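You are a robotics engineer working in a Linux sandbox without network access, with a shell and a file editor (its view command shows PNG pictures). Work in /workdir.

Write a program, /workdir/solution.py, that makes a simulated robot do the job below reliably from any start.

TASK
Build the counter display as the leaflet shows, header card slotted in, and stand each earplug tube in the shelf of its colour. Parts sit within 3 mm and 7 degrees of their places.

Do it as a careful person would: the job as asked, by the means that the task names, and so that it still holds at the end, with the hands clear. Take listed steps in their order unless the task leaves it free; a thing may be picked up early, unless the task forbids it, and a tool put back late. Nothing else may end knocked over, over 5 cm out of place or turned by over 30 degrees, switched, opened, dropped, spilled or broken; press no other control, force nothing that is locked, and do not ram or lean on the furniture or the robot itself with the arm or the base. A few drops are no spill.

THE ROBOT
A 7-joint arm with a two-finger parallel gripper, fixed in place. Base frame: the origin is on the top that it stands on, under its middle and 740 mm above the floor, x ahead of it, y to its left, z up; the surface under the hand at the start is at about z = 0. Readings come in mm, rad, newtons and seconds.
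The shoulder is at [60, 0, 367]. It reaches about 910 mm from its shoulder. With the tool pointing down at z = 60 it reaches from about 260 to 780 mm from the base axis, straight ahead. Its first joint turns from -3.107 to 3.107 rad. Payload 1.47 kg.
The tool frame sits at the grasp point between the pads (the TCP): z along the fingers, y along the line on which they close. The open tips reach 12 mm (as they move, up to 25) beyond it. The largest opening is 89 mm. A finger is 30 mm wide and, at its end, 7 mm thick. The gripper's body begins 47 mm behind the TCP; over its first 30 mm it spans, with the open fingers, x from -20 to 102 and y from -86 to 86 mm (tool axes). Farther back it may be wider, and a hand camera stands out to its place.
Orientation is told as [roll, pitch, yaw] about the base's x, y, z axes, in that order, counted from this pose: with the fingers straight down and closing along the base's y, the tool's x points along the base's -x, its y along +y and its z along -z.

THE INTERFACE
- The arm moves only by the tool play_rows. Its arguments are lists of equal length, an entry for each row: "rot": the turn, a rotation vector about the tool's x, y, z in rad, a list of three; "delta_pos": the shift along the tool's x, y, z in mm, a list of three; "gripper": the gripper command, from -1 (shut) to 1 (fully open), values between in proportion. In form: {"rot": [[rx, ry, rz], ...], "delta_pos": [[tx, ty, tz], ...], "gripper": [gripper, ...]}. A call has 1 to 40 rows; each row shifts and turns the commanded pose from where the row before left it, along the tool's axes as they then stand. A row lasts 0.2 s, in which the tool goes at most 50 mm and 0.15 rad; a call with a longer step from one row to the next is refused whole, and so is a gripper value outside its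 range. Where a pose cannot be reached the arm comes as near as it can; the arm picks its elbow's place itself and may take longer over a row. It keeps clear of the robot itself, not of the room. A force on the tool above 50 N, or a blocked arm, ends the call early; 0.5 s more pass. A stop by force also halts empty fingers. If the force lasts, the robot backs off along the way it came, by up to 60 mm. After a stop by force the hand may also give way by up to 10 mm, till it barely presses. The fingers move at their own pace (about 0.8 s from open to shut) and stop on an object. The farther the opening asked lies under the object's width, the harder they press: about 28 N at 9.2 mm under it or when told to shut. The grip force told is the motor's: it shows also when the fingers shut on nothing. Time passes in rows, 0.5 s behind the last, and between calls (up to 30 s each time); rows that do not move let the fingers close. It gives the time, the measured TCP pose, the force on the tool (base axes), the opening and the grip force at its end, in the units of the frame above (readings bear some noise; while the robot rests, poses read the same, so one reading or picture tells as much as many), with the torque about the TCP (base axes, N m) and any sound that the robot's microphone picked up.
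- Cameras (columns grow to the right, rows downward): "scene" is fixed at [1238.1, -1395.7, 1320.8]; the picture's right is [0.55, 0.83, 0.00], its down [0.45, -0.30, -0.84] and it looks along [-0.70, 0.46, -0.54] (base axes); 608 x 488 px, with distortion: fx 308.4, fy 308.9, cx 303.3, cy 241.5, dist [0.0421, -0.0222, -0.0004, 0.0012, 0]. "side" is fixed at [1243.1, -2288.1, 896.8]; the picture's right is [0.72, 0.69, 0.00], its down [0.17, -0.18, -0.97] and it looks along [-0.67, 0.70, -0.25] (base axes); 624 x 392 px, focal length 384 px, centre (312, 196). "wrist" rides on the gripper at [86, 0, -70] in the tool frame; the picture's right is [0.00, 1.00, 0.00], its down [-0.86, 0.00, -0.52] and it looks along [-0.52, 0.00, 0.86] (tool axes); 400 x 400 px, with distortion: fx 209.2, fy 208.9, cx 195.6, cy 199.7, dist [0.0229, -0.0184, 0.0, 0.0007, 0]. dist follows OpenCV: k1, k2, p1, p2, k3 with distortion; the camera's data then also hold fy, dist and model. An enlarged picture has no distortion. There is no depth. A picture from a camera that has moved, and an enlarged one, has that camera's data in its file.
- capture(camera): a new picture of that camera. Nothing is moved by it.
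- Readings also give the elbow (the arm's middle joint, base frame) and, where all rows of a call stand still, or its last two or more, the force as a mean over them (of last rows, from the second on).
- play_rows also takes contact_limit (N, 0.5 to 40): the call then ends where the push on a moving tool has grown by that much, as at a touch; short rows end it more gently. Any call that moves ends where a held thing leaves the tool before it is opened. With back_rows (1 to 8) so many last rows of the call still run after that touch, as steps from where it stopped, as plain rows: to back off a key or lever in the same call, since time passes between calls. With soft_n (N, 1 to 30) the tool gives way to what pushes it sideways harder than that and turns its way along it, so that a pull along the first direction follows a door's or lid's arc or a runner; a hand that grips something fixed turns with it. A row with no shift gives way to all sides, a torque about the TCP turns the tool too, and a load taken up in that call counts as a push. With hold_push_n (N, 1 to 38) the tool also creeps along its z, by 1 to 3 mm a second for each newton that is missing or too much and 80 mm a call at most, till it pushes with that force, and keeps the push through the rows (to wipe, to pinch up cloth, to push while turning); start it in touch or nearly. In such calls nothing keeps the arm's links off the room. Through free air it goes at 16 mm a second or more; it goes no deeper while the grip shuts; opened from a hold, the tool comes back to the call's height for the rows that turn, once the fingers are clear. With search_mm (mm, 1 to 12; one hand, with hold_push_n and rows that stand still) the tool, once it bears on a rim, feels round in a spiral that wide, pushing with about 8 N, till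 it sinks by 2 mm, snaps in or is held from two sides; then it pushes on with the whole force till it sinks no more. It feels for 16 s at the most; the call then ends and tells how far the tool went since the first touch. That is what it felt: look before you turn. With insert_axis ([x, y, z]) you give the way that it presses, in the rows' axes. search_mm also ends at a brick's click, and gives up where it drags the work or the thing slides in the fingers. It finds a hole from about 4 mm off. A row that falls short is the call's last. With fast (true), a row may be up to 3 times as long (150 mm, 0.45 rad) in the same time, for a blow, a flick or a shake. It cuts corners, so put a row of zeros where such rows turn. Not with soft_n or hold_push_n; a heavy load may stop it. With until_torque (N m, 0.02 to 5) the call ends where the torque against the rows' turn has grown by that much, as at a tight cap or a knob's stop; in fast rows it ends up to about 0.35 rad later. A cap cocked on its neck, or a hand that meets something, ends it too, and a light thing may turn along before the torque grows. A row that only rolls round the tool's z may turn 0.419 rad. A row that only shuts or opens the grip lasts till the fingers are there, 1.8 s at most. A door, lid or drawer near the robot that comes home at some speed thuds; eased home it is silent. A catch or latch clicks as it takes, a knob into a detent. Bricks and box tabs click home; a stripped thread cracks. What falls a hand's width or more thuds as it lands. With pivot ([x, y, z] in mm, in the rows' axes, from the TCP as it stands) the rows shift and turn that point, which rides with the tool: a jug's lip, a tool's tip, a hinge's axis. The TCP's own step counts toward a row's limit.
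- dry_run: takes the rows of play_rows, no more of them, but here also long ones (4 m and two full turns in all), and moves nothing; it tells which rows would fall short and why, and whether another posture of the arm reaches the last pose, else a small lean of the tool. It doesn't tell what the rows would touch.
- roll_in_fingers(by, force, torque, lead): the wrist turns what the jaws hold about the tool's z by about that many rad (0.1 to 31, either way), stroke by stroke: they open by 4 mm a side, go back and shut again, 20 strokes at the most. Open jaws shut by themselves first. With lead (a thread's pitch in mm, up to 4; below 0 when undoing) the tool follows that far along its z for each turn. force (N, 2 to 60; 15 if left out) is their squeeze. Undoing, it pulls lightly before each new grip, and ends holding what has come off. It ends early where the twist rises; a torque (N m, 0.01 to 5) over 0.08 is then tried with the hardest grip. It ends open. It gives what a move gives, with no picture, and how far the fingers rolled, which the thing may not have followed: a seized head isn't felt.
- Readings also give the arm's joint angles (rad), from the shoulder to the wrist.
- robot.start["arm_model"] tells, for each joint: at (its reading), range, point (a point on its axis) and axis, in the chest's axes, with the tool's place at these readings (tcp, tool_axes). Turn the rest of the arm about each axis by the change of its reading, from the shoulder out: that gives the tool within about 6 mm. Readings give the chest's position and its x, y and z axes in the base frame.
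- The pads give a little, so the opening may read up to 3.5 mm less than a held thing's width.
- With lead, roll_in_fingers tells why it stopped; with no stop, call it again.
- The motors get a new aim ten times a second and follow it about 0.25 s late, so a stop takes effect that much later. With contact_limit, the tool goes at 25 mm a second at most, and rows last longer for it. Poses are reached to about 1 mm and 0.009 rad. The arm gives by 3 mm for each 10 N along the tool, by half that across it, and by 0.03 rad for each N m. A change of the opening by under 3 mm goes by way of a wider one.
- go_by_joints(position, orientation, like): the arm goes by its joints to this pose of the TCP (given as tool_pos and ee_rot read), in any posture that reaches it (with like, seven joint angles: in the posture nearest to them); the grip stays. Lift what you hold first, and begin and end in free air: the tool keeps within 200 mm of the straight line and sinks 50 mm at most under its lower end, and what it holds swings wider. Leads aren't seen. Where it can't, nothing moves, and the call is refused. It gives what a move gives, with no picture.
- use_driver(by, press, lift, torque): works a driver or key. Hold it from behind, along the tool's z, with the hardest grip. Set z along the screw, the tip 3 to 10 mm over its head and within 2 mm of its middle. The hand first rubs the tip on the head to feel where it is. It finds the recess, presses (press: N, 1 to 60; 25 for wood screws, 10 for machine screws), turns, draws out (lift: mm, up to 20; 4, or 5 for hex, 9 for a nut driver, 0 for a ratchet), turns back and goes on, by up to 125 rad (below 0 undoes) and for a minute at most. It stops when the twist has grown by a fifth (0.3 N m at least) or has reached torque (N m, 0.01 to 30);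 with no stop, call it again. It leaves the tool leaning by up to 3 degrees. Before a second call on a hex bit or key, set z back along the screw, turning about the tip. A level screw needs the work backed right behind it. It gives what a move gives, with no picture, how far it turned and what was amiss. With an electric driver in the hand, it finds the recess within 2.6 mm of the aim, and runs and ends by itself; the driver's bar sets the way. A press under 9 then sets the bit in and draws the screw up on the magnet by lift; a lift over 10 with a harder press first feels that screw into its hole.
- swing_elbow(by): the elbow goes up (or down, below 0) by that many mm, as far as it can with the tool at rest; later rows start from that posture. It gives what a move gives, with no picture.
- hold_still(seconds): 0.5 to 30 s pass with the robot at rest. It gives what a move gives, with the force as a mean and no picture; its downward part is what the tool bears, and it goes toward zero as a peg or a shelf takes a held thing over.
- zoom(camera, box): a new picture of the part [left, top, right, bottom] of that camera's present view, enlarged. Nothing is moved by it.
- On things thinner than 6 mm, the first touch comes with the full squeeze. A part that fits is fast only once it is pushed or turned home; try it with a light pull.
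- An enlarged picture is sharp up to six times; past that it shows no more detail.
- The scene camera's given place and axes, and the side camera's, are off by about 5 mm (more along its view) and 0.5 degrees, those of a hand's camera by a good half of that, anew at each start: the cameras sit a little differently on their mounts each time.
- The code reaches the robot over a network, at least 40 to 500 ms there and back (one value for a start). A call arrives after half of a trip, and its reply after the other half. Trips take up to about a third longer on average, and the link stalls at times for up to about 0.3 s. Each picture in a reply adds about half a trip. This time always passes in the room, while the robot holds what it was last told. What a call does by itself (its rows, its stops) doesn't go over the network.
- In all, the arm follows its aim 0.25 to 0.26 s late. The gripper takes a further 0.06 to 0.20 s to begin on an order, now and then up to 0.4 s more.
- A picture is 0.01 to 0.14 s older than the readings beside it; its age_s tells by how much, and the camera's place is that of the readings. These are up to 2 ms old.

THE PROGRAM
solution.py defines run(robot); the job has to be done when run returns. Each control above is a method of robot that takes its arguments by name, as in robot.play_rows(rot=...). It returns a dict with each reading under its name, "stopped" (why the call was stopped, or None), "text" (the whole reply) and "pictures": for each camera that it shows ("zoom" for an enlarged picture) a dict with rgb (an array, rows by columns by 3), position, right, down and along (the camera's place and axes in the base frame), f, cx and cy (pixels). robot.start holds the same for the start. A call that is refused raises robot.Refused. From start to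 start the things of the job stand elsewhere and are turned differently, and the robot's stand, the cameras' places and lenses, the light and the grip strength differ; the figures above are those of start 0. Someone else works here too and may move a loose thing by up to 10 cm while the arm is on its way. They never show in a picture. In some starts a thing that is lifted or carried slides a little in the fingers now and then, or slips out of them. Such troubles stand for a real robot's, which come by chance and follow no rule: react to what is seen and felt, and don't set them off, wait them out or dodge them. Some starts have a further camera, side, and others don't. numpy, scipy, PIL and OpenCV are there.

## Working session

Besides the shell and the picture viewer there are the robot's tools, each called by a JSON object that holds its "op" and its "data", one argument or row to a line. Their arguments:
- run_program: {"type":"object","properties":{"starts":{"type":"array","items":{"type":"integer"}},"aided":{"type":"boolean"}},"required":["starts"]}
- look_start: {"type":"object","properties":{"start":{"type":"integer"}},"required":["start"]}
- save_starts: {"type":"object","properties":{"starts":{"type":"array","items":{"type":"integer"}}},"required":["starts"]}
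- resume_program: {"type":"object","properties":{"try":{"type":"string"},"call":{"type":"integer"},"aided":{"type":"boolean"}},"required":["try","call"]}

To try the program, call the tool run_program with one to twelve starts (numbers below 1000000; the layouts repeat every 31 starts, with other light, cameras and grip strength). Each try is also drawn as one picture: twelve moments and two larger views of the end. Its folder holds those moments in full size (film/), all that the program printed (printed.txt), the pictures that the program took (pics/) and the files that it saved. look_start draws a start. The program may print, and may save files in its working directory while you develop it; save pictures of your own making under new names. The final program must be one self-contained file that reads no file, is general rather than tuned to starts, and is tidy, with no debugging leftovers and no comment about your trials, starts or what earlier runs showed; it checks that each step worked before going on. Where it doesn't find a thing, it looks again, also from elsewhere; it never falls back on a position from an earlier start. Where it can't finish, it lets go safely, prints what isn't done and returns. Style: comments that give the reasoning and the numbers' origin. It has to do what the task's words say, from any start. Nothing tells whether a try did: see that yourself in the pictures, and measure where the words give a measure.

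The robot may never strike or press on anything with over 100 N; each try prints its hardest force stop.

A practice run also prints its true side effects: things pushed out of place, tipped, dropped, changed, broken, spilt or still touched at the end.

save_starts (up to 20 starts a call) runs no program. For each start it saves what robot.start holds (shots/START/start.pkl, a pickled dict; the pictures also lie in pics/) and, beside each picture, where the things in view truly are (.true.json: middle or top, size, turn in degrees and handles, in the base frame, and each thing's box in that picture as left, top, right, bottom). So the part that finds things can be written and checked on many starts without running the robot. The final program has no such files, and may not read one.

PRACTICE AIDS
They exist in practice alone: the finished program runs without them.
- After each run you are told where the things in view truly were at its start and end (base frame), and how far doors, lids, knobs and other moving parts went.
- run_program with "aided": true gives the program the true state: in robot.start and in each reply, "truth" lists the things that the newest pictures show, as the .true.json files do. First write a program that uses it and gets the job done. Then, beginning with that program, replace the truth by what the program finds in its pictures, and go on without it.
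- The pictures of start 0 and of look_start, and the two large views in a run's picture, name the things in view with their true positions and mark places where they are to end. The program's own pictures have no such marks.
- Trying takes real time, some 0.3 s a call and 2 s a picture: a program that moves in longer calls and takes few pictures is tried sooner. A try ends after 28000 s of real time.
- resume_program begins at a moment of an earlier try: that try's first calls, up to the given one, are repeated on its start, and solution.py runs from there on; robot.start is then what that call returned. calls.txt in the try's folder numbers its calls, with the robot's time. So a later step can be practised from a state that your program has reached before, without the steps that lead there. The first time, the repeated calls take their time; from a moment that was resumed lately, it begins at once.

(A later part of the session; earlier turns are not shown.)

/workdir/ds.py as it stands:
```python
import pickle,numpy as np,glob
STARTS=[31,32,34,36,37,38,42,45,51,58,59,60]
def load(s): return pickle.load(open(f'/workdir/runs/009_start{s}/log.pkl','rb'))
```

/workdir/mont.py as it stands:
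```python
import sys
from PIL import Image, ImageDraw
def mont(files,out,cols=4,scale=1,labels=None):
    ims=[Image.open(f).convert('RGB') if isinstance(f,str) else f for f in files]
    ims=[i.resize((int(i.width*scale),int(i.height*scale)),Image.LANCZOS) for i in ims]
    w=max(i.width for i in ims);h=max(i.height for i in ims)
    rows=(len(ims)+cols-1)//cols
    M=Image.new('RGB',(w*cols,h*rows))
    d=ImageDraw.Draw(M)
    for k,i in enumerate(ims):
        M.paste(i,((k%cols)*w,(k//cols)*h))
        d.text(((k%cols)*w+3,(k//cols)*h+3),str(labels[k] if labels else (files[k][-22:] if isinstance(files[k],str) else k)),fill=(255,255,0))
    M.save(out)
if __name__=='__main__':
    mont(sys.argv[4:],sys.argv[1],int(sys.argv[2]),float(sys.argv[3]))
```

```bash
cd /workdir && cat src/g_plan.py
```

```text
# ---------------------------------------------------------------------------
# Ways to hold each part and to put it down.  A hold is the tool's pose in the part's frame.
# In a square hold the pads come down parallel to the part; from any other hold, in which
# the pads turn the part as they close, it is only put down again, somewhere handier.
# ---------------------------------------------------------------------------
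Hold = collections.namedtuple("Hold", "tool width square")
Holds = collections.namedtuple("Holds", "tools costs width span")  # span: the width that open fingers must clear
SLACKS = (13.0, 8.0)  # by how much the fingers open wider than that: as a rule, and where it is tight


def pad_tips(width):
    return np.array([(x, y, tip_reach(width)) for x in (-15, 15) for y in (-width / 2, width / 2)])


def squared(tool, middle):
    """What becomes of a hold when the pads close; `middle` is a point midway between the gripped faces."""
    grip, closing = apply(tool, (0, 0, 18)), tool[:3, 1]
    k = np.abs(closing).argmax()
    grip[k] = middle[k]
    return pose(grip, turning(closing, np.eye(3)[k] * np.sign(closing[k])) @ tool[:3, :3]) @ pose((0, 0, -18))


def on_face(face, width, x, tilt, depth, roll=0.0):
    """The tool comes down on a face and closes along its y; the higher finger gets `depth` below it."""
    axes = tool_axes(0, tilt, roll)
    tips = pad_tips(width) @ axes.T
    higher = max(tips[0::2, 2].min(), tips[1::2, 2].min())
    return face @ pose((x - tips[:, 0].mean(), -tips[:, 1].mean(), -depth - higher), axes)


def face_holds(kind, faces, width, xs, tilts, depths, rolls=(0.0,), cost=0.0):
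    """Those of all combinations in which only the pads touch the part.  Deep and central ones are best."""
    options = list(itertools.product(faces, xs, tilts, depths, rolls))
    tools = np.array([on_face(face, width, *rest) for face, *rest in options])
    costs = np.array([cost + (x / 40) ** 2 + ((depths[0] - depth) / 6) ** 2 + abs(roll) for _, x, _, depth, roll in options])
    span = width + 2.0 * any(rolls)
    free = np.min([hand_boxes(span + slack).clearance(tools, kind.boxes, 3) for slack in SLACKS], 0) > 0.9
    return Holds(tools[free], costs[free], width, span)


def face(middle, normal, along):
    return pose(middle, np.column_stack([along, np.cross(normal, along), normal]))


def tube_holds(skew=0.0):
    """At any angle to its axis, with the pads' middle or, where the floor is near, with their tips.

    The pads grip from `low` upward, which leaves the lower end free for the hole."""
    tools, costs, line, tip = [], [], np.arange(-70, 70, 0.5), tip_reach(18)
    for tilt in sorted({*range(-24, 25, 2), -9, -7, 7, 9}) * np.array(0.1):
        axes = tool_axes(0, tilt)
        way = np.sign(axes[0, 2])
        shifts = [] if skew else [-axes[0, 2] * (tip - 12)]
        if abs(tilt) > 0.5:
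            shifts += [way * (beyond - (way * pad_tips(18) @ axes[0]).max()) for beyond in (6.5, 4.5)]
        for (i, x), low, angle in itertools.product(enumerate(shifts), (0, 6, -8), {skew, -skew}):
            axis = np.column_stack([np.full_like(line, -x), 0 * line, line]) @ axes
            gripped = line[(np.abs(axis[:, 0]) < 15) & (np.abs(axis[:, 2] - tip + 19) < 19)]
            length = min(np.ptp(gripped), TUBE_HALF - low)
            grip = pose((0, 0, low + length / 2))
            tools.append(grip @ pose(axes=turn(EX * angle)) @ inv(grip) @ pose((x, 0, low - gripped.min()), axes))
            costs.append(max(0, 20 - length) / 12 + abs(low) / 20 + 0.3 * (0 < i == len(shifts) - 1) + (3 + 2 * skew) * bool(skew))
    return Holds(np.array(tools), np.array(costs), 18.0, 18 / np.cos(skew) + 30 * np.tan(skew))


TILTS = (0, 0.15, -0.15, 0.3, -0.3, 0.45, -0.45, 0.6, -0.6, 0.8, -0.8)
STEEP = (0, 0.35, -0.35, 0.6, -0.6, 0.8, -0.8, 0.95, -0.95)
SHELF_TOP, SHELF_BOTTOM = (face(way * SHELF_HALF * EZ, way * EZ, EX) for way in (1, -1))
SHELF_EDGES = [face(way * SHELF_HALF * EY, way * EY, EX) for way in (1, -1)]
POSTS, THIRD_TABS, FIRST_TABS, SECOND_TABS, CARD_FACES = (
    [face(np.add(middle, way * half * normal), way * normal, heading * along) for way in (1, -1) for heading in (-1, 1)]
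    for middle, half, normal, along in (((0, 57, 104), 2.5, EX, EZ), ((0, 43.5, 72), 2.5, EX, EZ), ((0, -46, 19), 2.5, EX, EY),
                                        ((0, -8, 31.5), 2.5, EX, EY), ((0, 0, 40), 1.5, EY, EX)))
CARD_ENDS = [face((95 * way, 0, 46), way * EX, heading * EZ) for way in (1, -1) for heading in (1, -1)]
HOLDS = {
    # A side is taken over its top step, above its centre of mass, with the camera looking along the steps.
    # If it has fallen flat, it is taken across its post, aslant, so that it can be stood up; or, only
    # to bring it into the open, between its foot and a tab.
    Side: [face_holds(Side, [face((0, 17, 74), EZ, -EY)], 5, (0, -8), (0, 0.15, -0.15, 0.3, 0.45, -0.45, 0.7), (18, 14)),
           face_holds(Side, POSTS, 16, (0, 6, -6), STEEP, (9, 5), cost=2),
           face_holds(Side, THIRD_TABS, 43, (0, 4, -4), STEEP, (9, 5), cost=2),
           face_holds(Side, FIRST_TABS, 38, (0, 5, -5, 10, -10), TILTS[:9], (9, 5), cost=3),
           face_holds(Side, SECOND_TABS, 63, (0, 5, -5, 10, -10), TILTS[:9], (9, 5), cost=3)],
    # A card that has fallen flat is taken across its height, stood on end in its holder, and taken by that end.
    Card: [face_holds(Card, [face((0, 0, 80), EZ, way * EX) for way in (1, -1)], 3, (0, 45, -45), TILTS, (24,)),
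           face_holds(Card, CARD_ENDS, 3, (0, 20, -20), STEEP, (30,), cost=2),
           face_holds(Card, CARD_FACES, 80, (0, 25, -25), STEEP, (7, 3.2), cost=2)],
    Shelf: [face_holds(Shelf, [SHELF_TOP], 34, (0, 22, -22, 45, -45, 66, -66), TILTS, (12, 9, 6, 3)),
            face_holds(Shelf, [SHELF_BOTTOM], 34, (0, 30, -30, 60, -60), STEEP, (13, 8), cost=2),
            face_holds(Shelf, SHELF_EDGES, 15, (0, 30, -30, 60, -60), TILTS[:7], (20, 12), cost=2),
            face_holds(Shelf, [SHELF_TOP, SHELF_BOTTOM], 34, (0, 30, -30, 60, -60), TILTS[:9], (9, 6, 3),
                       (0.1, -0.1, 0.2, -0.2, 0.28, -0.28, 0.4, -0.4), cost=3)],
    Tube: [tube_holds(), tube_holds(0.3), tube_holds(0.55)]}

# A way to put a thing down: its poses in the board's frame, the height of what bears it, what it costs to get
# on from there, the hold that has to be free for that, and how near to its full depth it has to get.
Lie = collections.namedtuple("Lie", "poses height cost onward within")
OPEN_SPOTS = ((BOARD_TOP, grid([-300, -210, 150, 185, 220, 255, 290], np.arange(-55, 111, 33)).reshape(-1, 2)),
              (0.0, [(x, -185) for x in range(-100, 301, 50)]))


def lies(kind, axes, cost, onward=None, spots=OPEN_SPOTS, yaws=np.arange(12) * np.pi / 6, sunk=0.0):
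    corners = kind.corners @ axes.T
    under = pose(-np.append((corners.min(0) + corners.max(0))[:2] / 2, corners[:, 2].min() + sunk), axes)
    return [Lie(np.array([level(x, y, yaw, height) @ under for x, y in places for yaw in yaws]), height, cost, onward,
                sunk / 2 or np.inf) for height, places in spots]


def side_lies(way):
    onward = Hold(on_face(POSTS[1 - way], 16, 0, 0.8, 5), 16, True)
    return lies(Side, turn(-way * EY * np.pi / 2), 6, onward, OPEN_SPOTS + ((PLINTH_TOP, [(x, 0) for x in (-25, 0, 25)]),))


def card_lies(way):
    """On end in one of the holders, or flat."""
    on_end, onward = turn(way * EY * np.pi / 2), Hold(on_face(CARD_FACES[1 - way], 80, 0, 0.95, 3.2), 80, True)
    return (lies(Card, on_end, 5, None, [(23.0, [CARD_HOLDER])], (0, np.pi), 12)
            + lies(Card, on_end, 7, None, [(21.0, grid(SIDE_HOLDERS_X, (-25, 0, 25)).reshape(-1, 2))], (-np.pi / 2, np.pi / 2), 10)
            + lies(Card, turn(way * EX * np.pi / 2), 14, onward))


def shelf_lies(way):
    """A shelf on its edge is let go at a slant, so that it drops flat.  One on its face is turned over by way of its end."""
    onward = Hold(on_face(SHELF_TOP, 34, 0, way * 0.8, 12), 34, True)
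    return lies(Shelf, turn(way * EX * 0.6), 4) + lies(Shelf, turn(way * EY * np.pi / 2), 5, onward)


def tube_lies(way):
    """Laid down so that a slanting grasp from its cap's end can stand it up."""
    return lies(Tube, turn(way * EY * np.pi / 2), 5, Hold(pose((-22 * way, 0, 22), tool_axes(0, 0.7 * way)), 18, True))


LIES = {Side: side_lies(1) + side_lies(-1), Card: card_lies(1) + card_lies(-1),
        Shelf: lies(Shelf, np.eye(3), 0) + shelf_lies(1) + shelf_lies(-1)
        + lies(Shelf, turn(EX * np.pi), 12, Hold(on_face(SHELF_BOTTOM, 34, 0, 0.8, 13), 34, True)),
        Tube: lies(Tube, np.eye(3), 0) + tube_lies(1) + tube_lies(-1)}

# ---------------------------------------------------------------------------
# What stands where, and which grasps and places are free
# ---------------------------------------------------------------------------
BACK_OFF, LIFT = 55.0, 35.0  # from a grasp along the fingers, which clears every part; straight up
PUTTING_DOWN = 4.0           # the cost of a second grasp, where a tool that leans by 1 rad costs 1
Grasp = collections.namedtuple("Grasp", "frame approach hold opening cost")
Place = collections.namedtuple("Place", "pose final within")


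def backed(tools, by=BACK_OFF):
    return tools @ pose((0, 0, -by))


def raised(tools, by):
    return pose((0, 0, by)) @ tools


class World:
    def __init__(self, kinematics, board):
        self.kinematics, self.board, self.plinth = kinematics, board, board
        self.leaflet = board @ level(0, 175, 0)  # it stands behind the board; this does until it has been seen
        self.sides, self.shelves, self.tubes, self.parts = [Side(), Side()], [], [], []
        self.card = Card()
        self.failed = []  # the tool's poses in grasps and insertions that came to nothing

    def follow(self, leaflet, order):
        """Takes the shelves' order from the leaflet."""
        self.leaflet = leaflet
        for thing, T in zip(self.sides + [self.card], self.holders(self.sides[0]) + self.holders(self.card)):
            thing.pose = thing.last = T
        self.shelves = [Shelf(colour) for colour in order]
        self.tubes = [Tube(colour) for colour in order[::-1] for _ in HOLES_X]  # the top shelf first
        self.parts = self.sides + self.shelves + [self.card]

    def holders(self, plate):
        """How the sides or the card stand in the holders that are fixed to the board."""
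        places = [CARD_HOLDER] if plate is self.card else [(x, 0) for x in SIDE_HOLDERS_X]
        return [self.board @ level(*place, 0, BOARD_TOP) for place in places]

    def shift(self, board, plinth):
        """What stands on the board or the plinth goes along with it."""
        for thing in self.parts + self.tubes:
            if thing.placed:
                thing.pose = plinth @ inv(self.plinth) @ thing.pose
            elif thing.pose is not None and self.height_at(thing.pose[:3, 3]):
                thing.pose = board @ inv(self.board) @ thing.pose
        self.board, self.plinth = board, plinth

    def height_at(self, point):
        """Of the table, the board or the plinth."""
        x, y, _ = np.abs(apply(inv(self.board), point))
        return max([0.0] + [box[5] for box in (BOARD, PLINTH) if x < box[1] and y < box[3]])

    @property
    def floor(self):
        return TABLE + Boxes.of(BOARD).at(self.board)

    def solids(self, *without, leaflet=True):
        """Everything that stands on the table or the board."""
        boxes = ROBOT_BOXES + (FITTINGS + WALL).at(self.board) + (LEAFLET_BOXES if leaflet else NOTHING).at(self.leaflet)
        for thing in self.parts + self.tubes:
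            if thing.pose is not None and thing not in without:
                boxes += thing.boxes.at(thing.pose)
        return boxes

    def hiding(self, *without, leaflet=True):
        return self.solids(*without, leaflet=leaflet) + Boxes.of(BOARD).at(self.board)

    def resting(self, thing, T):
        """The nearest pose in which the thing rests squarely on what is under it."""
        middle, T = apply(T, thing.marks.mean(0)), thing.alike(T)[0]
        k = np.abs(T[2, :3]).argmax()
        T = pose(middle, turning(T[:3, k] * np.sign(T[2, k]), EZ) @ T[:3, :3]) @ pose(-thing.marks.mean(0))
        return raised(T, self.height_at(middle) - apply(T, thing.corners)[:, 2].min())

    def match(self, search, guesses, reach):
        """The pose that fits the edges best; one that rests squarely unless it fits clearly worse."""
        free = search.best(guesses, reach)
        square = search.best(self.resting(search.thing, free.pose), reach + 2, FLAT)
        return square if square.score > 0.88 * free.score else free

    def seat(self, part):
        """Where a side, a shelf or the card belongs, by the leaflet."""
        if part is self.card:
            return self.plinth @ level(0, FORK_Y, 0, SLOT_FLOOR + FORK_FLOOR - NOTCH_TOP)
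        if part in self.sides:
            return self.plinth @ level((SLOT_X, -SLOT_X)[self.sides.index(part)], 0, 0, SLOT_FLOOR)
        y, z = STEPS[self.shelves.index(part)]
        return self.plinth @ level(0, y, 0, SLOT_FLOOR + z + SHELF_HALF[2])

    def seats(self, thing):
        """All free poses in which the thing is in its place, and what each costs."""
        if thing in self.tubes:
            shelf = next(shelf for shelf in self.shelves if shelf.colour == thing.colour)
            seats = [shelf.pose @ pose((x, 0, SHELF_HALF[2] - HOLE_DEPTH + TUBE_HALF)) for x in HOLES_X]
        else:
            seats = [self.seat(part) for part in (self.sides if thing in self.sides else [thing])]
        others = [other.pose for other in self.parts + self.tubes
                  if type(other) is type(thing) and other is not thing and other.pose is not None]
        seats = np.reshape([thing.alike(seat) for seat in seats if all(gap(seat, T)[0] > 15 for T in others)], (-1, 4, 4))
        # The farther slot is filled first, which leaves the easier one for whatever happens to the second side.
        far = np.linalg.norm(seats[:, :2, 3], axis=1)
        return seats, (far.max(initial=0) - far) / 50 * (thing in self.sides)

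    def loose(self):
        return [thing for thing in self.shelves + self.tubes if not thing.placed and thing.pose is not None]

    def in_the_way(self, part):
        """Loose things that stand where the part goes, or that the finished display would shut in."""
        display = functools.reduce(Boxes.__add__, [other.boxes.at(self.seat(other)) for other in self.parts])
        for thing in self.loose():
            room = thing.boxes.clearance([thing.pose], display, 100)[0]
            if thing is not part and room < 100:
                solids = self.solids(*self.parts, *self.tubes) + display
                if room < 8 or (thing in self.tubes and self.grasp_costs(thing, HOLDS[Tube][0], solids)[1].min() > 2):
                    yield thing

    def spots(self, thing, ways):
        """For each way to put the thing down, the best free poses and what each costs."""
        solids, spots = self.hiding(thing), []
        for lie in ways:
            poses, taller = self.board @ lie.poses, solids.corners()[..., 2].max(1) > lie.height + 0.5
            room = thing.boxes.clearance(poses, Boxes(solids.poses[taller], solids.halves[taller]), 60)
            costs = lie.cost + ((np.linalg.norm(poses[:, :2, 3], axis=1) - 520) / 250) ** 2 + (60 - room) / 30
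            poses, costs = poses[room > 18], costs[room > 18]
            if lie.onward:
                costs += self.rate(poses @ lie.onward.tool, lie.onward.width, lie.onward.width + SLACKS[0], self.solids(thing)) / 2
            best = np.argsort(costs)[:min(100, np.isfinite(costs).sum())]
            spots.append((lie, poses[best], costs[best] + PUTTING_DOWN))
        return spots

    def rate(self, tools, width, opening, solids, above=LIFT, steepest=1.05):
        """The cost of opening or shutting the fingers at each tool pose; infinite if it can't be done.

        A pose that has failed before costs extra, so that another way gets its turn."""
        cost = np.arccos(np.clip(-tools[:, 2, 2], -1, 1)) ** 2
        cost[cost > steepest ** 2] = np.inf
        for failed in self.failed:
            cost += 2 * np.exp(-(((tools - failed)[:, :3] / [0.4, 0.4, 0.4, 12]) ** 2).sum((1, 2)))
        for poses, gape in ((tools, width), (tools, opening), (backed(tools, 25), opening), (backed(tools), opening),
                            (raised(tools, above), width)):
            if len(left := np.flatnonzero(np.isfinite(cost))):
                hand = hand_boxes(min(gape, FULL_OPENING))
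                # The tips may just touch what is under them, but nothing beside them.
                room = hand.clearance(raised(poses[left], 2), solids + ROBOT_BOXES.grown(10), 8)
                height = hand.clearance(poses[left], self.floor + solids, 1.5)
                cost[left] += np.where((room > 1.5) & (height > -0.5), (8 - room) ** 2 / 60 + 2 * (1.5 - height), np.inf)
        for poses in (tools, backed(tools), raised(tools, above)):
            if len(left := np.flatnonzero(np.isfinite(cost))):
                q, reached = self.kinematics.inverse(poses[left])
                # Near a stretched or folded elbow, or the end of the wrist's turn, little is left to correct with.
                strain = np.maximum(0, np.column_stack([0.9 - q[:, 3], 3 * (q[:, 3] - 3.0), np.abs(q[:, 6]) - 2.7]))
                cost[left] += np.where(reached, 0.5 * strain.sum(1) + 0.3 * np.abs(q[:, 2]), np.inf)
        return cost

    def best_place(self, thing, hold, seats, spots, solids, limit=np.inf):
        """The cheapest place for a thing in this hold and its cost, or None if none is under the limit."""
        opening, best = hold.width + SLACKS[-1], None
        if hold.square and seats:
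            tools = seats[0] @ hold.tool
            costs = self.rate(tools, hold.width, opening, solids, thing.depth + 25, thing.steepest)
            costs += seats[1] + 1.5 * (1 - tools[:, 2, 2] ** 2)
            if costs.min(initial=np.inf) < limit:
                best, limit = Place(seats[0][costs.argmin()], True, thing.seated_within), costs.min()
        for lie, poses, prices in spots() if limit > PUTTING_DOWN else ():
            for drop in (0, 4, 8):  # the fingers may reach below the thing
                cheap = prices + drop / 4 < limit
                costs = self.rate(raised(poses[cheap], drop) @ hold.tool, hold.width, opening, solids) + prices[cheap] + drop / 4
                if costs.min(initial=np.inf) < limit:
                    best, limit = Place(raised(poses[cheap][costs.argmin()], drop), False, lie.within), costs.min()
                    break
        return best, limit

    def grasp_costs(self, thing, holds, solids):
        """The best opening and the cost for each of the thing's frames and each hold."""
        frames, openings = thing.alike(thing.pose), np.minimum(holds.span + np.array(SLACKS), FULL_OPENING)
        tools = (frames[:, None] @ holds.tools).reshape(-1, 4, 4)
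        costs = np.array([self.rate(tools, holds.width, opening, solids) + 0.4 * i for i, opening in enumerate(openings)])
        costs = costs.reshape(len(openings), len(frames), -1) + holds.costs
        return openings[costs.argmin(0)], costs.min(0)

    def plan(self, thing, aside=False, without=()):
        """The grasp that is cheapest together with the place that it allows, or None."""
        solids, frames, best, least = self.solids(thing, *without), thing.alike(thing.pose), None, np.inf
        seats, spots = None if aside else self.seats(thing), functools.cache(lambda: self.spots(thing, LIES[type(thing)]))
        for holds in HOLDS[type(thing)]:
            square = holds.span == holds.width
            if holds.costs.min() + PUTTING_DOWN * (not square) >= least:
                continue
            openings, costs = self.grasp_costs(thing, holds, solids)
            for h in np.argsort(costs.min(0))[:120]:
                f, tool = costs[:, h].argmin(), holds.tools[h]
                if costs[f, h] >= least:
                    break
                hold = Hold(tool if square else squared(tool, np.zeros(3)), holds.width, square)
                place, cost = self.best_place(thing, hold, seats, spots, solids, least - costs[f, h])
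                if place:
                    least = costs[f, h] + cost
                    best = Grasp(frames[f], tool, hold, openings[f, h], least)
        return best
```

```bash
cd /workdir && cat src/h_work.py src/b_arm.py
```

```text
# ---------------------------------------------------------------------------
# Moving about and looking
# ---------------------------------------------------------------------------
class Scout:
    """Takes the hand from place to place and keeps the world up to date from what it sees."""

    def __init__(self, robot):
        self.robot, self.arm = robot, Arm(robot)
        self.raw = robot.start["pictures"]["wrist"]
        self.lens = Lens(self.raw, self.arm.tool)
        self.world, self.surveys = None, 0
        self.held, self.hold = None, None  # the thing in the fingers, and how it sits there

    def moving_boxes(self):
        """The hand and what it holds, in the tool's frame, with room for that to slide by 15 mm."""
        boxes = hand_boxes(self.arm.opening)
        for slide in (0, 15) if self.held else ():
            boxes += self.held.boxes.at(pose(slide * EZ) @ inv(self.hold.tool))
        return boxes

    def obstacles(self):
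        return self.world.solids(self.held) + self.world.floor if self.world else ROBOT_BOXES + TABLE.grown(200)

    def travel(self, target):
        """Up, over and down by the joints, no higher than is needed to pass everything by 15 mm."""
        kinematics, moving, obstacles = self.arm.kinematics, self.moving_boxes(), self.obstacles()

        def room(a, b):
            count = 3 + int(np.abs(b - a).max() / 0.03)
            return moving.clearance(kinematics.forward(np.linspace(a, b, count))[0], obstacles, 15).min()

        def ladder(T, q):
            """Postures above this one, drawn a little towards the middle of the reach, and the room on the way."""
            inward = unit(T[:3, 3] * [1, 1, 0]) * np.clip(480 - np.hypot(*T[:2, 3]), -100, 100) / 400
            heights = np.array([25, 55, 90, 140, 200])
            above, reached = kinematics.inverse([shifted(T, h * EZ + max(0, h - 90) * inward) for h in heights])
            spare = 1.5 - min(2.5, room(q, q))
            return [(0, q, np.inf)] + [(h, up, room(q, up) + spare) for h, up in zip(heights[reached], above[reached])
                                       if np.abs(up - q).max() < 1.5]

        (goal,), (reached,) = kinematics.inverse(target)
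        if not reached:
            raise Failed("a pose is out of reach")
        start, best = self.arm.joints, (-np.inf, None)
        if np.abs(goal - start).max() < 0.02:
            return self.arm.jump(target, goal)
        for (_, a, first), (_, b, last) in sorted(itertools.product(ladder(self.arm.aim, start), ladder(target, goal)),
                                                  key=lambda pair: pair[0][0] + pair[1][0]):
            least = room(a, b) if min(first, last) > 0 else min(first, last)
            if least > best[0]:
                best = least, [start, a, b, goal]
            if least >= 15:
                break
        if best[0] < 1:
            raise Failed("there is no free way")
        # Short stretches keep the arm's own way close to the one that was checked.
        stops = [q for a, b in itertools.pairwise(best[1])
                 for q in np.linspace(a, b, 1 + int(np.ceil(np.abs((b - a) / STRETCH).max())))[1:]]
        for q in stops[:-1]:
            self.arm.jump(kinematics.forward(q[None])[0][0], q)
        self.arm.jump(target, goal)

    def picture(self, around=None):
        """The wrist camera's whole view or, enlarged, the part around some points."""
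        self.arm.play([], rest=1)  # a picture may be older than the last move
        size = np.array(self.raw["rgb"].shape[1::-1])
        low, high = np.zeros(2), size
        if around is not None:
            local = apply(inv(self.arm.tool @ self.lens.mount), around)
            pixels = local[:, :2] / np.maximum(local[:, 2:], 1) * self.raw["f"] + [self.raw["cx"], self.raw["cy"]]
            pixels = np.clip(pixels, 0, size)
            width = np.clip(np.ptp(pixels, axis=0).max() + 50, 100, size.min())
            low = np.clip((pixels.min(0) + pixels.max(0) - width) / 2, 0, size - width)
            high = low + width
        reply = self.robot.zoom(camera="wrist", box=[int(v) for v in (*low, *high)])
        return Picture(reply["pictures"]["zoom"], self.lens, self.arm.tool, self.arm.opening)

    def view(self, camera, target, headings=None, around=None):
        """A picture of the target from about the given place, or None if the hand can't get there."""
        headings = np.arange(16) * np.pi / 8 if headings is None else headings
        axes = np.array([tool_axes(heading, tilt) for heading in headings for tilt in np.arange(-0.3, 1.01, 0.13)])
        outward = unit(camera * [1, 1, 0]) * np.sign(480 - np.hypot(*camera[:2]))
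        for shift in range(0, 200, 30):
            tools = np.array([pose(camera + shift * outward - R @ self.lens.mount[:3, 3], R) for R in axes])
            # The fingers fill the lower part of the picture, so the target is put above its middle.
            seen = unit(np.array([apply(inv(tool @ self.lens.mount), target) for tool in tools]))
            off = np.arccos(np.clip(seen @ unit(np.array([0, -0.25, 1])), -1, 1))
            q, reached = self.arm.kinematics.inverse(tools)
            free = self.moving_boxes().clearance(tools, self.obstacles() + ROBOT_BOXES.grown(10), 18) >= 18
            cost = np.where(reached & free & (off < 0.35) & (q[:, 3] > 0.6) & (q[:, 3] < 3.05),
                            3 * off + np.abs(q[:, 2]) + 0.15 * np.abs(q - self.arm.joints).sum(1), np.inf)
            if cost.min() < np.inf:
                try:
                    self.travel(tools[cost.argmin()])
                    return self.picture(around)
                except Dropped:
                    raise
                except Failed:
                    continue
        return None

    def views(self, board, pairs, **options):
        """Pictures for pairs of a camera's place and a target in the board's frame."""
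        pictures = [self.view(apply(board, camera), apply(board, target), **options) for camera, target in pairs]
        return [picture for picture in pictures if picture]

    def overview(self, board, shift=0.0):
        """Two rows of places above the board, from which everything is seen from several sides."""
        places = ((330, -170), (330, 70), (140, 70), (140, -170), (-60, -170), (-60, 70), (-260, 70), (-220, -60))
        return self.views(board, [((x + shift, y + shift / 2, 390), (0.95 * x, 0.5 * y - 20, 0)) for x, y in places])

    def get_bearings(self):
        """Finds the board, measures the camera's mounting on it, reads the leaflet and finds the loose things."""
        self.arm.open_to(FULL_OPENING)
        self.arm.move(shifted(self.arm.aim, max(0, 400 - self.arm.aim[2, 3]) * EZ))
        pictures, board = [], None
        for bearings in ((0.7, 0.0, -0.7), (-1.4, -0.35, 0.35, 1.4), (2.1, -2.1)):
            for bearing in bearings:
                self.travel(pose((60 + 330 * np.cos(bearing), 330 * np.sin(bearing), 400), tool_axes(bearing, 0.5)))
                pictures.append(self.picture())
            self.lens.balance(pictures)
            board = find_board(pictures)
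            if board is not None:
                break
        else:
            raise Failed("the board was not found")
        self.world = world = World(self.arm.kinematics, board)
        pictures += self.overview(board)
        # The mounting error turns with the hand, so views of the plinth from four sides show it.
        close = []
        for heading in np.arange(-1, 3) * np.pi / 2:
            close += self.views(board, [((20 + 90 * np.cos(heading), -50 + 70 * np.sin(heading), 300), (20, -60, 20))],
                                headings=turn_of(board)[2] + heading + np.array([-0.3, 0, 0.3]),
                                around=apply(board, block(-130, 170, -140, 90, 11, 27)))
        world.board = world.plinth = fit(pictures + close, BOARD_SHAPES + PLINTH_SHAPES, board, SLIDING, (10, 5, 3, 2),
                                         ROBOT_BOXES, (4, 4, 6, 0.008, 0.008, 0.008), 4).pose
        self.check_plinth(close, world.hiding())
        for shift in (50, -50, None):
            hiding = world.hiding(leaflet=False)
            leaflet = find_leaflet(pictures, world.board, hiding)
            order = leaflet is not None and read_order(pictures, leaflet, hiding)
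            if order:
                world.follow(leaflet, order)
                return self.locate(pictures)
            if shift:
                pictures += self.views(world.board, [((x + shift, -40, 330), (x, 230, 70)) for x in (-90, 90)])
        raise Failed("the leaflet could not be read")

    def survey(self):
        """Looks everything over anew, each time from somewhat other places."""
        self.surveys += 1
        self.arm.open_to(FULL_OPENING)
        pictures = self.overview(self.world.board, (45, 0, -45)[self.surveys % 3])
        self.check_plinth(pictures, self.world.hiding(), 2.5)
        self.locate(pictures)

    def locate(self, pictures):
        """Finds all loose shelves and tubes, and a side or the card if it has been lost."""
        world = self.world
        lost = [plate for plate in world.sides + [world.card] if plate.pose is None]
        for plate in lost:
            plate.pose = self.find_plate(plate, pictures)
        loose = [thing for thing in world.shelves + world.tubes if not thing.placed]
        space = grid(np.arange(-480, 520, 7.0), np.arange(-330, 290, 7.0), np.arange(6, 150, 8.0)).reshape(-1, 3)
        search = ColourSearch(pictures, world.hiding(*loose), apply(world.board, space))
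        for drawing in DRAWINGS[:2] + [STEP_DRAWINGS]:
            search.explain(apply(world.leaflet, drawing))
        for thing in world.shelves + world.tubes + [world.card]:
            if thing not in loose and thing.pose is not None:
                search.explain(apply(thing.pose, thing.corners), COLOURS.index(thing.colour or "blue"))
        for thing in loose:
            thing.pose = search.find(thing, world.match)
        for thing in lost + loose:
            if thing.pose is not None and (thing.pose[2, 2] < 0.9999 or thing.last is not None):
                self.look_closely(thing)

    def find_plate(self, plate, pictures):
        """A side or the card is sought by its edges: where it was, where it may stand, and fallen over."""
        world = self.world
        hiding = world.hiding()
        for other in world.sides:  # so that one side isn't taken for the other
            hiding += NOTHING if other.pose is None else other.boxes.at(other.pose).grown(6)
        search = EdgeSearch(pictures, plate, hiding)
        seen = max([search.best([plate.last, *world.holders(plate), *world.seats(plate)[0]], 5.0)]
                   + [search.best(tumbled(plate, spread + self.surveys), 7.0) for spread in (50, 110)], key=lambda seen: seen.score)
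        if plate is world.card and seen.pose[:3, 0] @ plate.last[:3, 0] < 0:
            seen = seen._replace(pose=seen.pose @ pose(axes=turn(EZ * np.pi)))  # it topples without turning round
        return seen.pose if plausible(plate, seen, hiding) else None

    def look_closely(self, thing):
        """For a thing that leans or has fallen: its exact pose, and on which side its cap or its holes are."""
        middle, height = apply(thing.pose, thing.marks.mean(0)), 150 + np.ptp(thing.corners, axis=0).max() / 2
        pictures = [self.view(middle + (*offset, height), middle, around=apply(thing.pose, thing.corners))
                    for offset in circle(75, 3)]
        if pictures := [picture for picture in pictures if picture]:
            hiding = self.world.hiding(thing)
            search = EdgeSearch(pictures, thing, hiding)
            seen = max((self.world.match(search, T, 5.0) for T in thing.lookalikes(thing.pose)), key=lambda seen: seen.score)
            thing.pose = seen.pose if plausible(thing, seen, hiding) else None

    def check_plinth(self, pictures, hiding, noise=0.0):
        """The board can slide on the table, and the plinth has some play between its corner blocks."""
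        world, leeway = self.world, (3, 3, 0.1, 1e-4, 1e-4, 0.01)
        board = fit(pictures, BOARD_SHAPES, world.board, leeway, (5, 3, 1.5), hiding)
        plinth = fit(pictures, PLINTH_SHAPES, world.plinth, leeway, (5, 3, 1.5), hiding)
        world.shift(board.pose if board.share > 0.5 and gap(board.pose, world.board)[0] > noise + 1 else world.board,
                    plinth.pose if plinth.share > 0.4 and gap(plinth.pose, world.plinth)[0] > noise else world.plinth)


# ---------------------------------------------------------------------------
# The arm
# ---------------------------------------------------------------------------
FULL_OPENING = 89.0
STRETCH = np.array([0.7] * 6 + [1.6])  # the most that each joint turns in one move by the joints


def tip_reach(opening):
    """How far the tips stand beyond the TCP: they swing on 55 mm links, from 12 mm to 25 mm."""
    return np.sqrt(55.0 ** 2 - (opening / 2 - 9.0) ** 2) - 30.0


class Kinematics:
    """The arm's model from robot.start, for many poses at once."""

    def __init__(self, start):
        model, chest = start["arm_model"], np.array(start["chest position"], float)
        self.zero, self.limits = np.array(model["at"]), np.array(model["range"])
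        self.points, self.axes = np.array(model["point"]) + chest, unit(np.array(model["axis"]))
        self.tool = pose(np.array(model["tcp"]) + chest,
                         Rotation.from_matrix(np.array(model["tool_axes"]).T).as_matrix())

    def forward(self, q):
        """Tool poses, and each joint's point and axis, for rows of joint angles."""
        R, t = np.tile(np.eye(3), (len(q), 1, 1)), np.zeros((len(q), 3))
        points, axes = [], []
        for i in range(7):
            points.append(R @ self.points[i] + t)
            axes.append(R @ self.axes[i])
            R = R @ turn(np.outer(q[:, i] - self.zero[i], self.axes[i]))
            t = points[-1] - R @ self.points[i]
        T = np.tile(np.eye(4), (len(q), 1, 1))
        T[:, :3, :3], T[:, :3, 3] = R, t
        return T @ self.tool, np.stack(points, 1), np.stack(axes, 1)

    def inverse(self, T):
        """Joint angles with the elbow up, and whether they reach the poses.

        Joint 3 stays at zero, unless the elbow has to swing because joint 7 is at the end of its range."""
        T = np.reshape(T, (-1, 4, 4))
        wrist = T[:, :3, 3] - 247 * T[:, :3, 2]  # joint 6 lies 247 mm behind the TCP
        bearing = np.arctan2(wrist[:, 1], wrist[:, 0] - self.points[0, 0])
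        q = np.tile([0, 0.2, 0, 1.9, 0, 1.0, 0], (len(T), 1))
        q[:, 0] = bearing
        q[:, 6] = bearing - np.arctan2(-T[:, 1, 1], -T[:, 0, 1]) - 1.5 * np.pi
        reached = self.solve(T, q, np.arange(len(T)), [0, 1, 3, 4, 5, 6])
        q[:, 6] = (q[:, 6] + np.pi) % (2 * np.pi) - np.pi
        end = self.limits[6, 1] - 0.1
        beyond = np.flatnonzero(reached & (np.abs(q[:, 6]) > end))
        q[:, 6] = np.clip(q[:, 6], -end, end)
        reached[beyond] = self.solve(T, q, beyond, [0, 1, 2, 3, 4, 5])[beyond]
        return q, reached

    def solve(self, T, q, rows, free):
        """Damped Newton steps on the given rows and joints of q; 300 mm count as 1 rad."""
        reached = np.zeros(len(T), bool)
        for _ in range(30):
            if not len(rows):
                break
            F, points, axes = self.forward(q[rows])
            miss = np.hstack([(T[rows] - F)[:, :3, 3] / 300,
                              turn_of(T[rows, :3, :3] @ F[:, :3, :3].transpose(0, 2, 1))])
            J = np.concatenate([np.cross(axes, F[:, None, :3, 3] - points) / 300, axes], 2)[:, free]
            step = np.linalg.solve(J @ J.transpose(0, 2, 1) + 2e-4 * np.eye(6), J @ miss[..., None])[..., 0]
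            q[np.ix_(rows, free)] += step * np.minimum(1, 0.5 / (np.abs(step).max(1, keepdims=True) + 1e-9))
            q[:, :6] = np.clip(q[:, :6], self.limits[:6, 0] + 0.02, self.limits[:6, 1] - 0.02)
            reached[rows] = np.linalg.norm(miss, axis=1) < 1e-3
            rows = rows[~reached[rows]]
        return reached


class Arm:
    """Moves the tool to poses in the base frame and keeps the newest readings."""

    def __init__(self, robot):
        self.robot, self.reply = robot, robot.start
        self.kinematics = Kinematics(robot.start)
        self.grip = 1.0
        self.holding = None   # the width of the thing in the fingers
        self.aim = self.tool  # the commanded pose, from which rows count

    @property
    def tool(self):
        return pose(self.reply["tool_pos"], Rotation.from_euler("xyz", self.reply["ee_rot"]).as_matrix() @ TOOL_DOWN)

    @property
    def joints(self):
        return np.array(self.reply["joint angles"], float)

    @property
    def opening(self):
        return self.reply["opening"]

    @property
    def force(self):
        return np.array(self.reply["force"], float)

    def play(self, poses, rest=0, **options):
        """Runs one row for each pose, then `rest` rows that stand still; tells why it stopped early."""
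        poses = list(poses) or [self.aim]
        poses += poses[-1:] * rest
        for first in range(0, len(poses), 40):
            part = poses[first:first + 40]
            steps = [inv(A) @ B for A, B in zip([self.aim] + part, part)]
            self.reply = self.robot.play_rows(rot=[turn_of(S).tolist() for S in steps],
                                              delta_pos=[S[:3, 3].tolist() for S in steps],
                                              gripper=[self.grip] * len(steps), **options)
            stopped = self.reply["stopped"]
            far, turned = gap(part[-1], self.tool)
            self.aim = part[-1]
            if stopped or far > 6 or turned > 0.04 or "hold_push_n" in options:
                self.aim = self.tool
            self.check_hold()
            if stopped:
                return stopped
        return None

    def steps(self, waypoints, step=40.0):
        """Rows along straight lines, within the 50 mm and 0.15 rad that a row may take."""
        rows, here = [], self.aim
        for there in waypoints:
            far, turned = gap(here, there)
            count = max(1, int(np.ceil(max(far / step, turned / 0.13))))
            rows += [between(here, there, (i + 1) / count) for i in range(count)]
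            here = there
        return rows

    def move(self, *waypoints, step=40.0, rest=0, **options):
        return self.play(self.steps(waypoints, step), rest, **options)

    def jump(self, target, like):
        """Goes by the joints: this lands more exactly than rows and undoes any drift of the elbow."""
        like = np.clip(like, *self.kinematics.limits.T)
        try:
            self.reply = self.robot.go_by_joints(
                position=target[:3, 3].tolist(), like=like.tolist(),
                orientation=Rotation.from_matrix(target[:3, :3] @ TOOL_DOWN).as_euler("xyz").tolist())
        except self.robot.Refused as refusal:
            raise Failed(f"a move by the joints was refused: {refusal}")
        stopped = self.reply["stopped"]
        self.aim = self.tool if stopped else target
        self.check_hold()
        if stopped:
            raise Failed(f"a move was stopped: {stopped}")

    def check_hold(self):
        if self.holding and self.opening < 0.4 * self.holding:
            self.holding = None
            raise Dropped("it slipped out of the fingers")

    def open_to(self, opening):
        self.holding = None
        self.grip = float(np.clip(2 * opening / FULL_OPENING - 1, -1, 1))
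        self.play([self.aim], rest=2)
```

```bash
cd /workdir && for s in 100 104 107 112 94 120; do echo "== $s"; cat runs/014_start$s/printed.txt | head -5 | cut -c1-300; tail -4 runs/014_start$s/log.txt | cut -c1-200; ls runs/014_start$s/pics | wc -l; ls runs/014_start$s; done
```

```text
== 100
    31    REFUSED go_by_joints it found no way there; nothing moved
40
log.txt
pics
printed.txt
solution.py
== 104
    32    REFUSED go_by_joints it found no way there; nothing moved
36
log.txt
pics
printed.txt
solution.py
== 107
    30    REFUSED go_by_joints it found no way there; nothing moved
    62   plausible red tube False #14 0.35/1158 313 [-110.9  152.6   13.8] tilt43v yaw-47
36
log.txt
pics
printed.txt
solution.py
== 112
    44    REFUSED go_by_joints it found no way there; nothing moved
34
log.txt
pics
printed.txt
solution.py
== 94
    80 LOCATE 11 red shelf [225.   30.7  18.4] tilt0 yaw0; green shelf [275.1  97.4  18.4] tilt0 yaw168; blue shelf [ 373.6 -114.3    7.4] tilt0 yaw97; blue tube [-271.5  176.3   23.4] tilt0 yaw15; bl
36
log.txt
pics
printed.txt
solution.py
== 120
18
log.txt
pics
printed.txt
solution.py
```

```bash
cd /workdir && cut -c1-190 runs/014_start117/log.txt; cat dev.py
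```

```text
    85 LOCATE 11 red shelf [225.5  30.4  18.6] tilt0 yaw0; green shelf [225.2 100.5  18.6] tilt0 yaw0; blue shelf [225.5 -39.5  18.6] tilt0 yaw-0; blue tube [350.5  41.8  23.6] tilt0 yaw42; 
    85 PICK side [-170.    0.   11.] tilt0 yaw-0 tool [-170.    17.    91.6] tilt0v yaw-90 cost 0.0 open 18   call 54
   138   picked 5.0
   138 PUT side final [75.   0.  16.1] tilt0 yaw-0 tool [75.  16.7 96.9] tilt0v yaw-90 
   146   inhand #15 0.38/180 used [-1.5 -1.  -0.3] 1.8 op 5.0 [err [ 1.3 -0.4  0.1] tilt 2/0]
   153     push  z -5.4 F [-3.6, -2.6, 10.9]
   156     push  z -0.1 F [-3.7, -3.0, 12.8]
   160   home 6.7 [2.1 0.  1. ]
   173   sits side True #17 0.33/729 0.8 [err [ 0.3 -1.3  0.1] tilt 0/0] plinth [ 0.4 -1.   0.1]
   173 PICK side [-250.    0.   11.] tilt0 yaw-0 tool [-250.    17.    91.6] tilt0v yaw-90 cost 0.0 open 18   call 86
   193   picked 4.9
   193 PUT side final [-74.6  -1.   16.1] tilt0 yaw-0 tool [-74.6  16.   96.6] tilt0v yaw-90 
   201   inhand #18 0.42/190 used [-24.5   0.5  47. ] 17.8 op 4.9 [err [ -0.3   5.1 -50.5] tilt 18/0]
   201 PUT side final [-74.6  -1.   16.1] tilt0 yaw-0 tool [-74.1  30.9 139.7] tilt18v yaw-90 
   206   inhand #19 0.35/230 used [-4.5  0.8  8.4] 0.8 op 4.9 [err [ -1.2 -10.2 -58.6] tilt 1/18]
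   206 PUT side final [-74.6  -1.   16.1] tilt0 yaw-0 tool [-73.3  31.1 148.6] tilt19v yaw-90 
   211   inhand #20 0.38/215 used [-1.8 -0.1  4.2] 0.3 op 4.9 [err [ -1.   -9.7 -63.3] tilt 0/18]
   211 PUT side final [-74.6  -1.   16.1] tilt0 yaw-0 tool [-73.4  30.1 153.4] tilt18v yaw-90 
   215   inhand #21 0.32/235 used [0. 0. 0.] 0.0 op 4.9 [err [ -1.5  -9.6 -62.8] tilt 0/18]
   221   home -2.8 [-0.3  0.5 -2.8]
   236   sits side True #23 0.21/729 3.1 [err [-0.1  1.  -4.9] tilt 0/5] plinth [-0.  -1.9  0.1]
   236 PICK red shelf [225.5  30.4  18.6] tilt0 yaw0 tool [225.5  30.4  38.5] tilt0v yaw0 cost 0.0 open 47   call 125
   251   again #24 0.45/541 [ 0.1 -0.1  0. ] [err [ 0.5 -0.2 -0.5] tilt 0/0]
   259   picked 34.1
   259 PUT red shelf final [ -0.1 -47.9  47.6] tilt0 yaw-0 tool [ -1.2 -47.9  67.7] tilt0v yaw-0 
   269   inhand #25 0.44/406 used [0. 0. 0.] 0.0 op 34.1 [err [0.6 0.1 0.5] tilt 0/0]
   276     push  z -2.7 F [0.8, -0.9, 12.4]
   279   home 17.2 [ 3.8  1.2 14.4]
   282 PUT red shelf final [ -0.1 -47.9  47.6] tilt0 yaw-0 tool [ -1.2 -47.9  67.7] tilt0v yaw-0 MISS1
   288   inhand #27 0.45/413 used [-0.2 -0.4 -0.6] 13.1 op 34.1 [err [-0.3  0.7  0.1] tilt 13/13]
   288 PUT red shelf final [ -0.1 -47.9  47.6] tilt0 yaw-0 tool [ -5.3 -48.4  66.4] tilt13v yaw-0 MISS1
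   295   inhand #28 0.45/411 used [0. 0. 0.] 0.0 op 34.1 [err [-0.   0.8 -0.3] tilt 0/1]
   302     push  z -5.9 F [-2.0, -2.0, 10.6]
   306     push  z -4.9 F [2.0, 0.9, 2.8]
   309   home 13.0 [0.7 1.  1.1]
   323   sits red shelf True #30 0.37/786 4.0 [err [-1.9  0.5 -2.4] tilt 0/7] plinth [-0.7 -1.3  0.1]
   323 PICK green shelf [225.2 100.5  18.6] tilt0 yaw0 tool [221.6 100.5  40.4] tilt9v yaw0 cost 0.1 open 47   call 177
   340   again #31 0.45/567 [0.4 0.  0. ] [err [ 0.6  0.  -0.5] tilt 0/0]
   349   picked 34.2
   349 PUT green shelf final [-0.7 -9.3 72.6] tilt0 yaw-0 tool [-3.9 -9.3 94.1] tilt9v yaw-0 
   358   inhand #32 0.44/410 used [0. 0. 0.] 0.0 op 34.2 [err [ 1.   0.2 -0.1] tilt 0/0]
   365     push  z -16.4 F [0.7, 0.0, 3.4]
   369     push  z -7.2 F [-0.3, -1.6, 10.1]
   372   home 18.3 [ 2.4  0.9 -5.5]
   386   sits green shelf False #34 0.06/777 6.5 [err [-2.5 -1.3 15.6] tilt 0/11] plinth [-0.4 -1.1  0.1]
   386 !!!! Trying again: the green shelf does not sit in its place.
   479   close green shelf #45 0.37/1933 [ 1.8 -7.8 57.5] tilt11 yaw180 [err [-0.3 -0.   0.4] tilt 11/11]
   479 LOCATE 8 green shelf [ 1.8 -7.8 57.5] tilt11 yaw180; blue shelf [225.7 -40.   18.6] tilt0 yaw180; blue tube [350.4  41.3  23.6] tilt0 yaw-150; blue tube [ 350.3 -116.3   23.6] tilt0 y
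   479 PICK green shelf [ 1.8 -7.8 57.5] tilt11 yaw180 tool [-19.3  -8.2  83.7] tilt2v yaw180 cost 0.5 open 47   call 248
   516   again #46 0.43/471 [ 0.3 -0.7  0. ] [err [-0.  -0.8  0.4] tilt 11/11]
   525   picked 34.0
   525 PUT green shelf final [-0.4 -9.1 72.6] tilt0 yaw180 tool [-26.5  -9.1  95. ] tilt9v yaw180 
   525 !!!! Trying again: there is no free way.
   525 PUT green shelf final [-0.4 -9.1 72.6] tilt0 yaw-0 tool [25.6 -9.2 95. ] tilt9v yaw-0 
   525 !!!! Trying again: there is no free way.
   525 PUT green shelf final [-0.4 -9.1 72.6] tilt0 yaw180 tool [-26.5  -9.1  95. ] tilt9v yaw180 
   525 !!!! Trying again: there is no free way.
   525 PUT green shelf final [-0.4 -9.1 72.6] tilt0 yaw-0 tool [25.6 -9.2 95. ] tilt9v yaw-0 
   525 !!!! Trying again: there is no free way.
   525 PUT green shelf final [-0.4 -9.1 72.6] tilt0 yaw180 tool [-26.5  -9.1  95. ] tilt9v yaw180 
   525 !!!! Trying again: there is no free way.
   525 PUT green shelf final [-0.4 -9.1 72.6] tilt0 yaw-0 tool [25.6 -9.2 95. ] tilt9v yaw-0 
   525 !!!! Stopped: there is no free way.
   525 PUT green shelf spot [  50.  -185.    20.9] tilt9 yaw-0 tool [  72.4 -185.    46.8] tilt0v yaw-0 
   525 !!!! While clearing the hand: there is no free way.
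   525 !!!! Not in place: green shelf, blue shelf, header card, blue tube, blue tube, blue tube, green tube, green tube, green tube, red tube, red tube, red tube
   525 cpu 132 calls 257 pics 47
import os;os.environ["OPENBLAS_NUM_THREADS"]="1"
import glob,pickle,numpy as np,sys,time
from PIL import Image
from mont import mont
from ds import *
for _f in sorted(glob.glob('/workdir/src/[a-s]_*.py')): exec(compile(open(_f).read(),_f,'exec'))
np.set_printoptions(precision=2,suppress=True,linewidth=170)
def toolof(r): return pose(r["tool_pos"], Rotation.from_euler("xyz", r["ee_rot"]).as_matrix() @ TOOL_DOWN)
def pics(s):
    LOG,TR,B,st=load(s);lens=Lens(st['pictures']['wrist'],toolof(st))
    P=[Picture(l[2],lens,toolof(l[1]),l[1]['opening']) for l in LOG]
    for p,l in zip(P,LOG): p.tag=l[0];p.raw=l[2]['rgb']
    lens.balance(P[:3])
    return P,TR,B,lens
def classes(p):
    o=np.repeat(p.rgb.mean(2,keepdims=True),3,2)*0.6
    for n,c in (('wood',(200,160,60)),('red',(255,0,0)),('green',(0,255,0)),('blue',(40,80,255))):
        m=p.feature(n)[...,None];o=o*(1-m)+m*np.array(c)
    return o
def draw(p,shapes=(),T=np.eye(4),s=2,gain=1.4,img=None,col=(255,255,255),cover=None):
    im=np.clip((p.rgb if img is None else img)*gain,0,255).astype(np.uint8)
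    if cover is not None: im[p.depths(cover)<300]//=2
    im=cv2.resize(im,None,fx=s,fy=s,interpolation=cv2.INTER_CUBIC)
    for f,c in shapes:
        pts,n=p.outline(apply(T,c),1.0)
        for u in (p.project(pts)[0]+.5)*s-.5:
            u=np.round(u).astype(int)
            if (u>=0).all() and (u<400*s).all(): im[u[1],u[0]]=col
    return Image.fromarray(im)

def bc(*s): return Boxes.of(s).corners()[0]
def dims(sets,feature,span,reach=1.5):
    """sets: list of (pictures,T,hiding); refine the six faces of a box"""
    span=np.array(span,float)
    for it,rc in enumerate((reach*2,reach,reach)):
        A=[];b=[]
        for P,T,hid in sets:
            for p in P:
                if not hasattr(p,'cov'): p.cov=p.depths(hid)
                pts,out=p.outline(apply(T,bc(*span)),1.0)
                if not len(pts): continue
                px,d=p.project(pts);ok=p.read(p.cov,px,0)>d-4
                if not ok.any(): continue
                pts,out,px,d=pts[ok],out[ok],px[ok],d[ok]
                f=p.edges(feature,px,out,max(2,rc*p.f/d.mean()))
                pl=unit(np.column_stack([out,-((out*(px-p.centre)).sum(1)+f)/p.f]));loc=apply(inv(p.camera),pts)
                own=pl@p.camera[:3,:3].T@T[:3,:3];l=apply(inv(T),pts)
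                J=np.stack([own[:,k//2]*(np.abs(l[:,k//2]-span[k])<1e-4) for k in range(6)],1)
                g=np.isfinite(f);w=1/np.hypot(.5*d/p.f,.15)
                A.append((J*w[:,None])[g]);b.append(((pl*loc).sum(1)*w)[g])
        A=np.concatenate(A);b=np.concatenate(b);x=np.zeros(6)
        for _ in range(8):
            w=1/(1+((b+A@x)/1.5)**2)**2
            x=-np.linalg.solve(A.T*w@A+np.eye(6)*3,A.T@(w*b))
        span+=x
    return span,np.median(np.abs(b+A@x)),len(b)
def orth(p,T,O,U,V,ur,vr,s=4,grid=10,gain=1.3):
    import ortho as o
    C=inv(T)@p.camera
    return o.ortho(dict(position=C[:3,3],right=C[:3,0],down=C[:3,1],along=C[:3,2],f=p.f,cx=p.centre[0]+.5,cy=p.centre[1]+.5,rgb=p.raw),O,U,V,ur,vr,s,grid,gain)
class RL:
    def __init__(s,run):
        s.L=pickle.load(open(glob.glob(f'/workdir/runs/{run}*/pics.pkl')[0],'rb'))
    def pic(s,i):
        d=s.L[i];l=Lens.__new__(Lens);l.mount=l.nominal=d['mount'];l.cast=d['cast']
        p=Picture(d['data'],l,d['tool'],d['opening']);p.raw=d['data']['rgb'];return p
    def world(s,i):
        b,pl,lf,th=s.L[i]['world'];w=World(None,b);w.follow(lf,[t[1] for t in th[2:5]]);w.plinth=pl
        for t,x in zip(w.parts+w.tubes,th): t.pose,t.placed=x[2],x[3]
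        return w
    def held(s,i):
        w=s.world(i);d=s.L[i];return (w.parts+w.tubes)[d['held']],d['tool']@inv(d['hold'])
def sheet(ims,cols=3,size=400):
    W=Image.new('RGB',(cols*size,size*((len(ims)+cols-1)//cols)))
    for k,im in enumerate(ims): W.paste(im.resize((size,size)),(k%cols*size,k//cols*size))
    W.save('/workdir/v/a.png')
def drawe(p,th,Ts,s=1,gain=1.5,cols=((255,255,255),(255,0,255),(255,255,0))):
    im=np.clip(p.rgb*gain,0,255).astype(np.uint8);im=cv2.resize(im,None,fx=s,fy=s,interpolation=cv2.INTER_CUBIC)
    for T,col in zip(Ts,cols):
        e=th.edges;eye=apply(inv(T),p.camera[:3,3])
        f=sum(((eye-e[:,:3])*n).sum(1)>0 for n in (e[:,6:9],e[:,9:12]));e=e[(f>=e[:,12])&(f<=e[:,13])]
        for k in (-.25,.25):
          for u in (p.project(apply(T,e[:,:3]+k*e[:,3:6]*e[:,14:]))[0]+.5)*s-.5:
            u=np.round(u).astype(int)
            if (u>=0).all() and (u<400*s).all(): im[u[1],u[0]]=col
    return Image.fromarray(im)
CEN={'Tube': (0, 0, 3.5), 'Side': (0, 0, 65), 'Card': (0, 0, 40), 'Shelf': (0, 0, 0)}
def terr(d,th,T):
    k=type(th).__name__;tr=[t for t in d['truth'] or [] if k.lower() in t['name']]
    if not tr: return np.full(3,np.nan),np.nan,np.nan
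    c=apply(T,CEN[k]);t=min(tr,key=lambda t:np.linalg.norm(t['centre']-c))
    return c-t['centre'],np.degrees(np.arccos(np.clip(T[2,2],-1,1))),t.get('tilt') or 0
def runs(n): return sorted(d.split('/')[-2] for d in glob.glob(f'/workdir/runs/{n}*/pics.pkl'))
KIN=Kinematics(pickle.load(open('/workdir/shots/0/start.pkl','rb')))
def why(w,th):
    solids=w.solids(th);frames=th.alike(th.pose)
    for H in HOLDS[type(th)]:
        tools=(frames[:,None]@H.tools).reshape(-1,4,4)
        lean=np.arccos(np.clip(-tools[:,2,2],-1,1));tools=tools[lean<1.05];lean=lean[lean<1.05]
        if not len(tools): continue
        wd=H.width;op=min(89,H.span+8)
        room=np.min([hand_boxes(g).clearance(raised(P,2),solids+ROBOT_BOXES.grown(10),8) for P,g in ((tools,wd),(tools,op),(backed(tools,25),op),(backed(tools),op),(raised(tools,LIFT),wd))],0)
        h=np.min([hand_boxes(g).clearance(tools,w.floor+solids,3) for g in (wd,op)],0)
        ok=np.all([w.kinematics.inverse(P)[1] for P in (tools,backed(tools),raised(tools,LIFT))],0)
        good=(room>1.5)&(h>-.5)&ok
        print('  w',wd,'room %.1f'%room.max(),((room>1.5)&(h>-.5)).sum(),good.sum(),np.unique(lean[good].round(2)),end=';')
    print()
```

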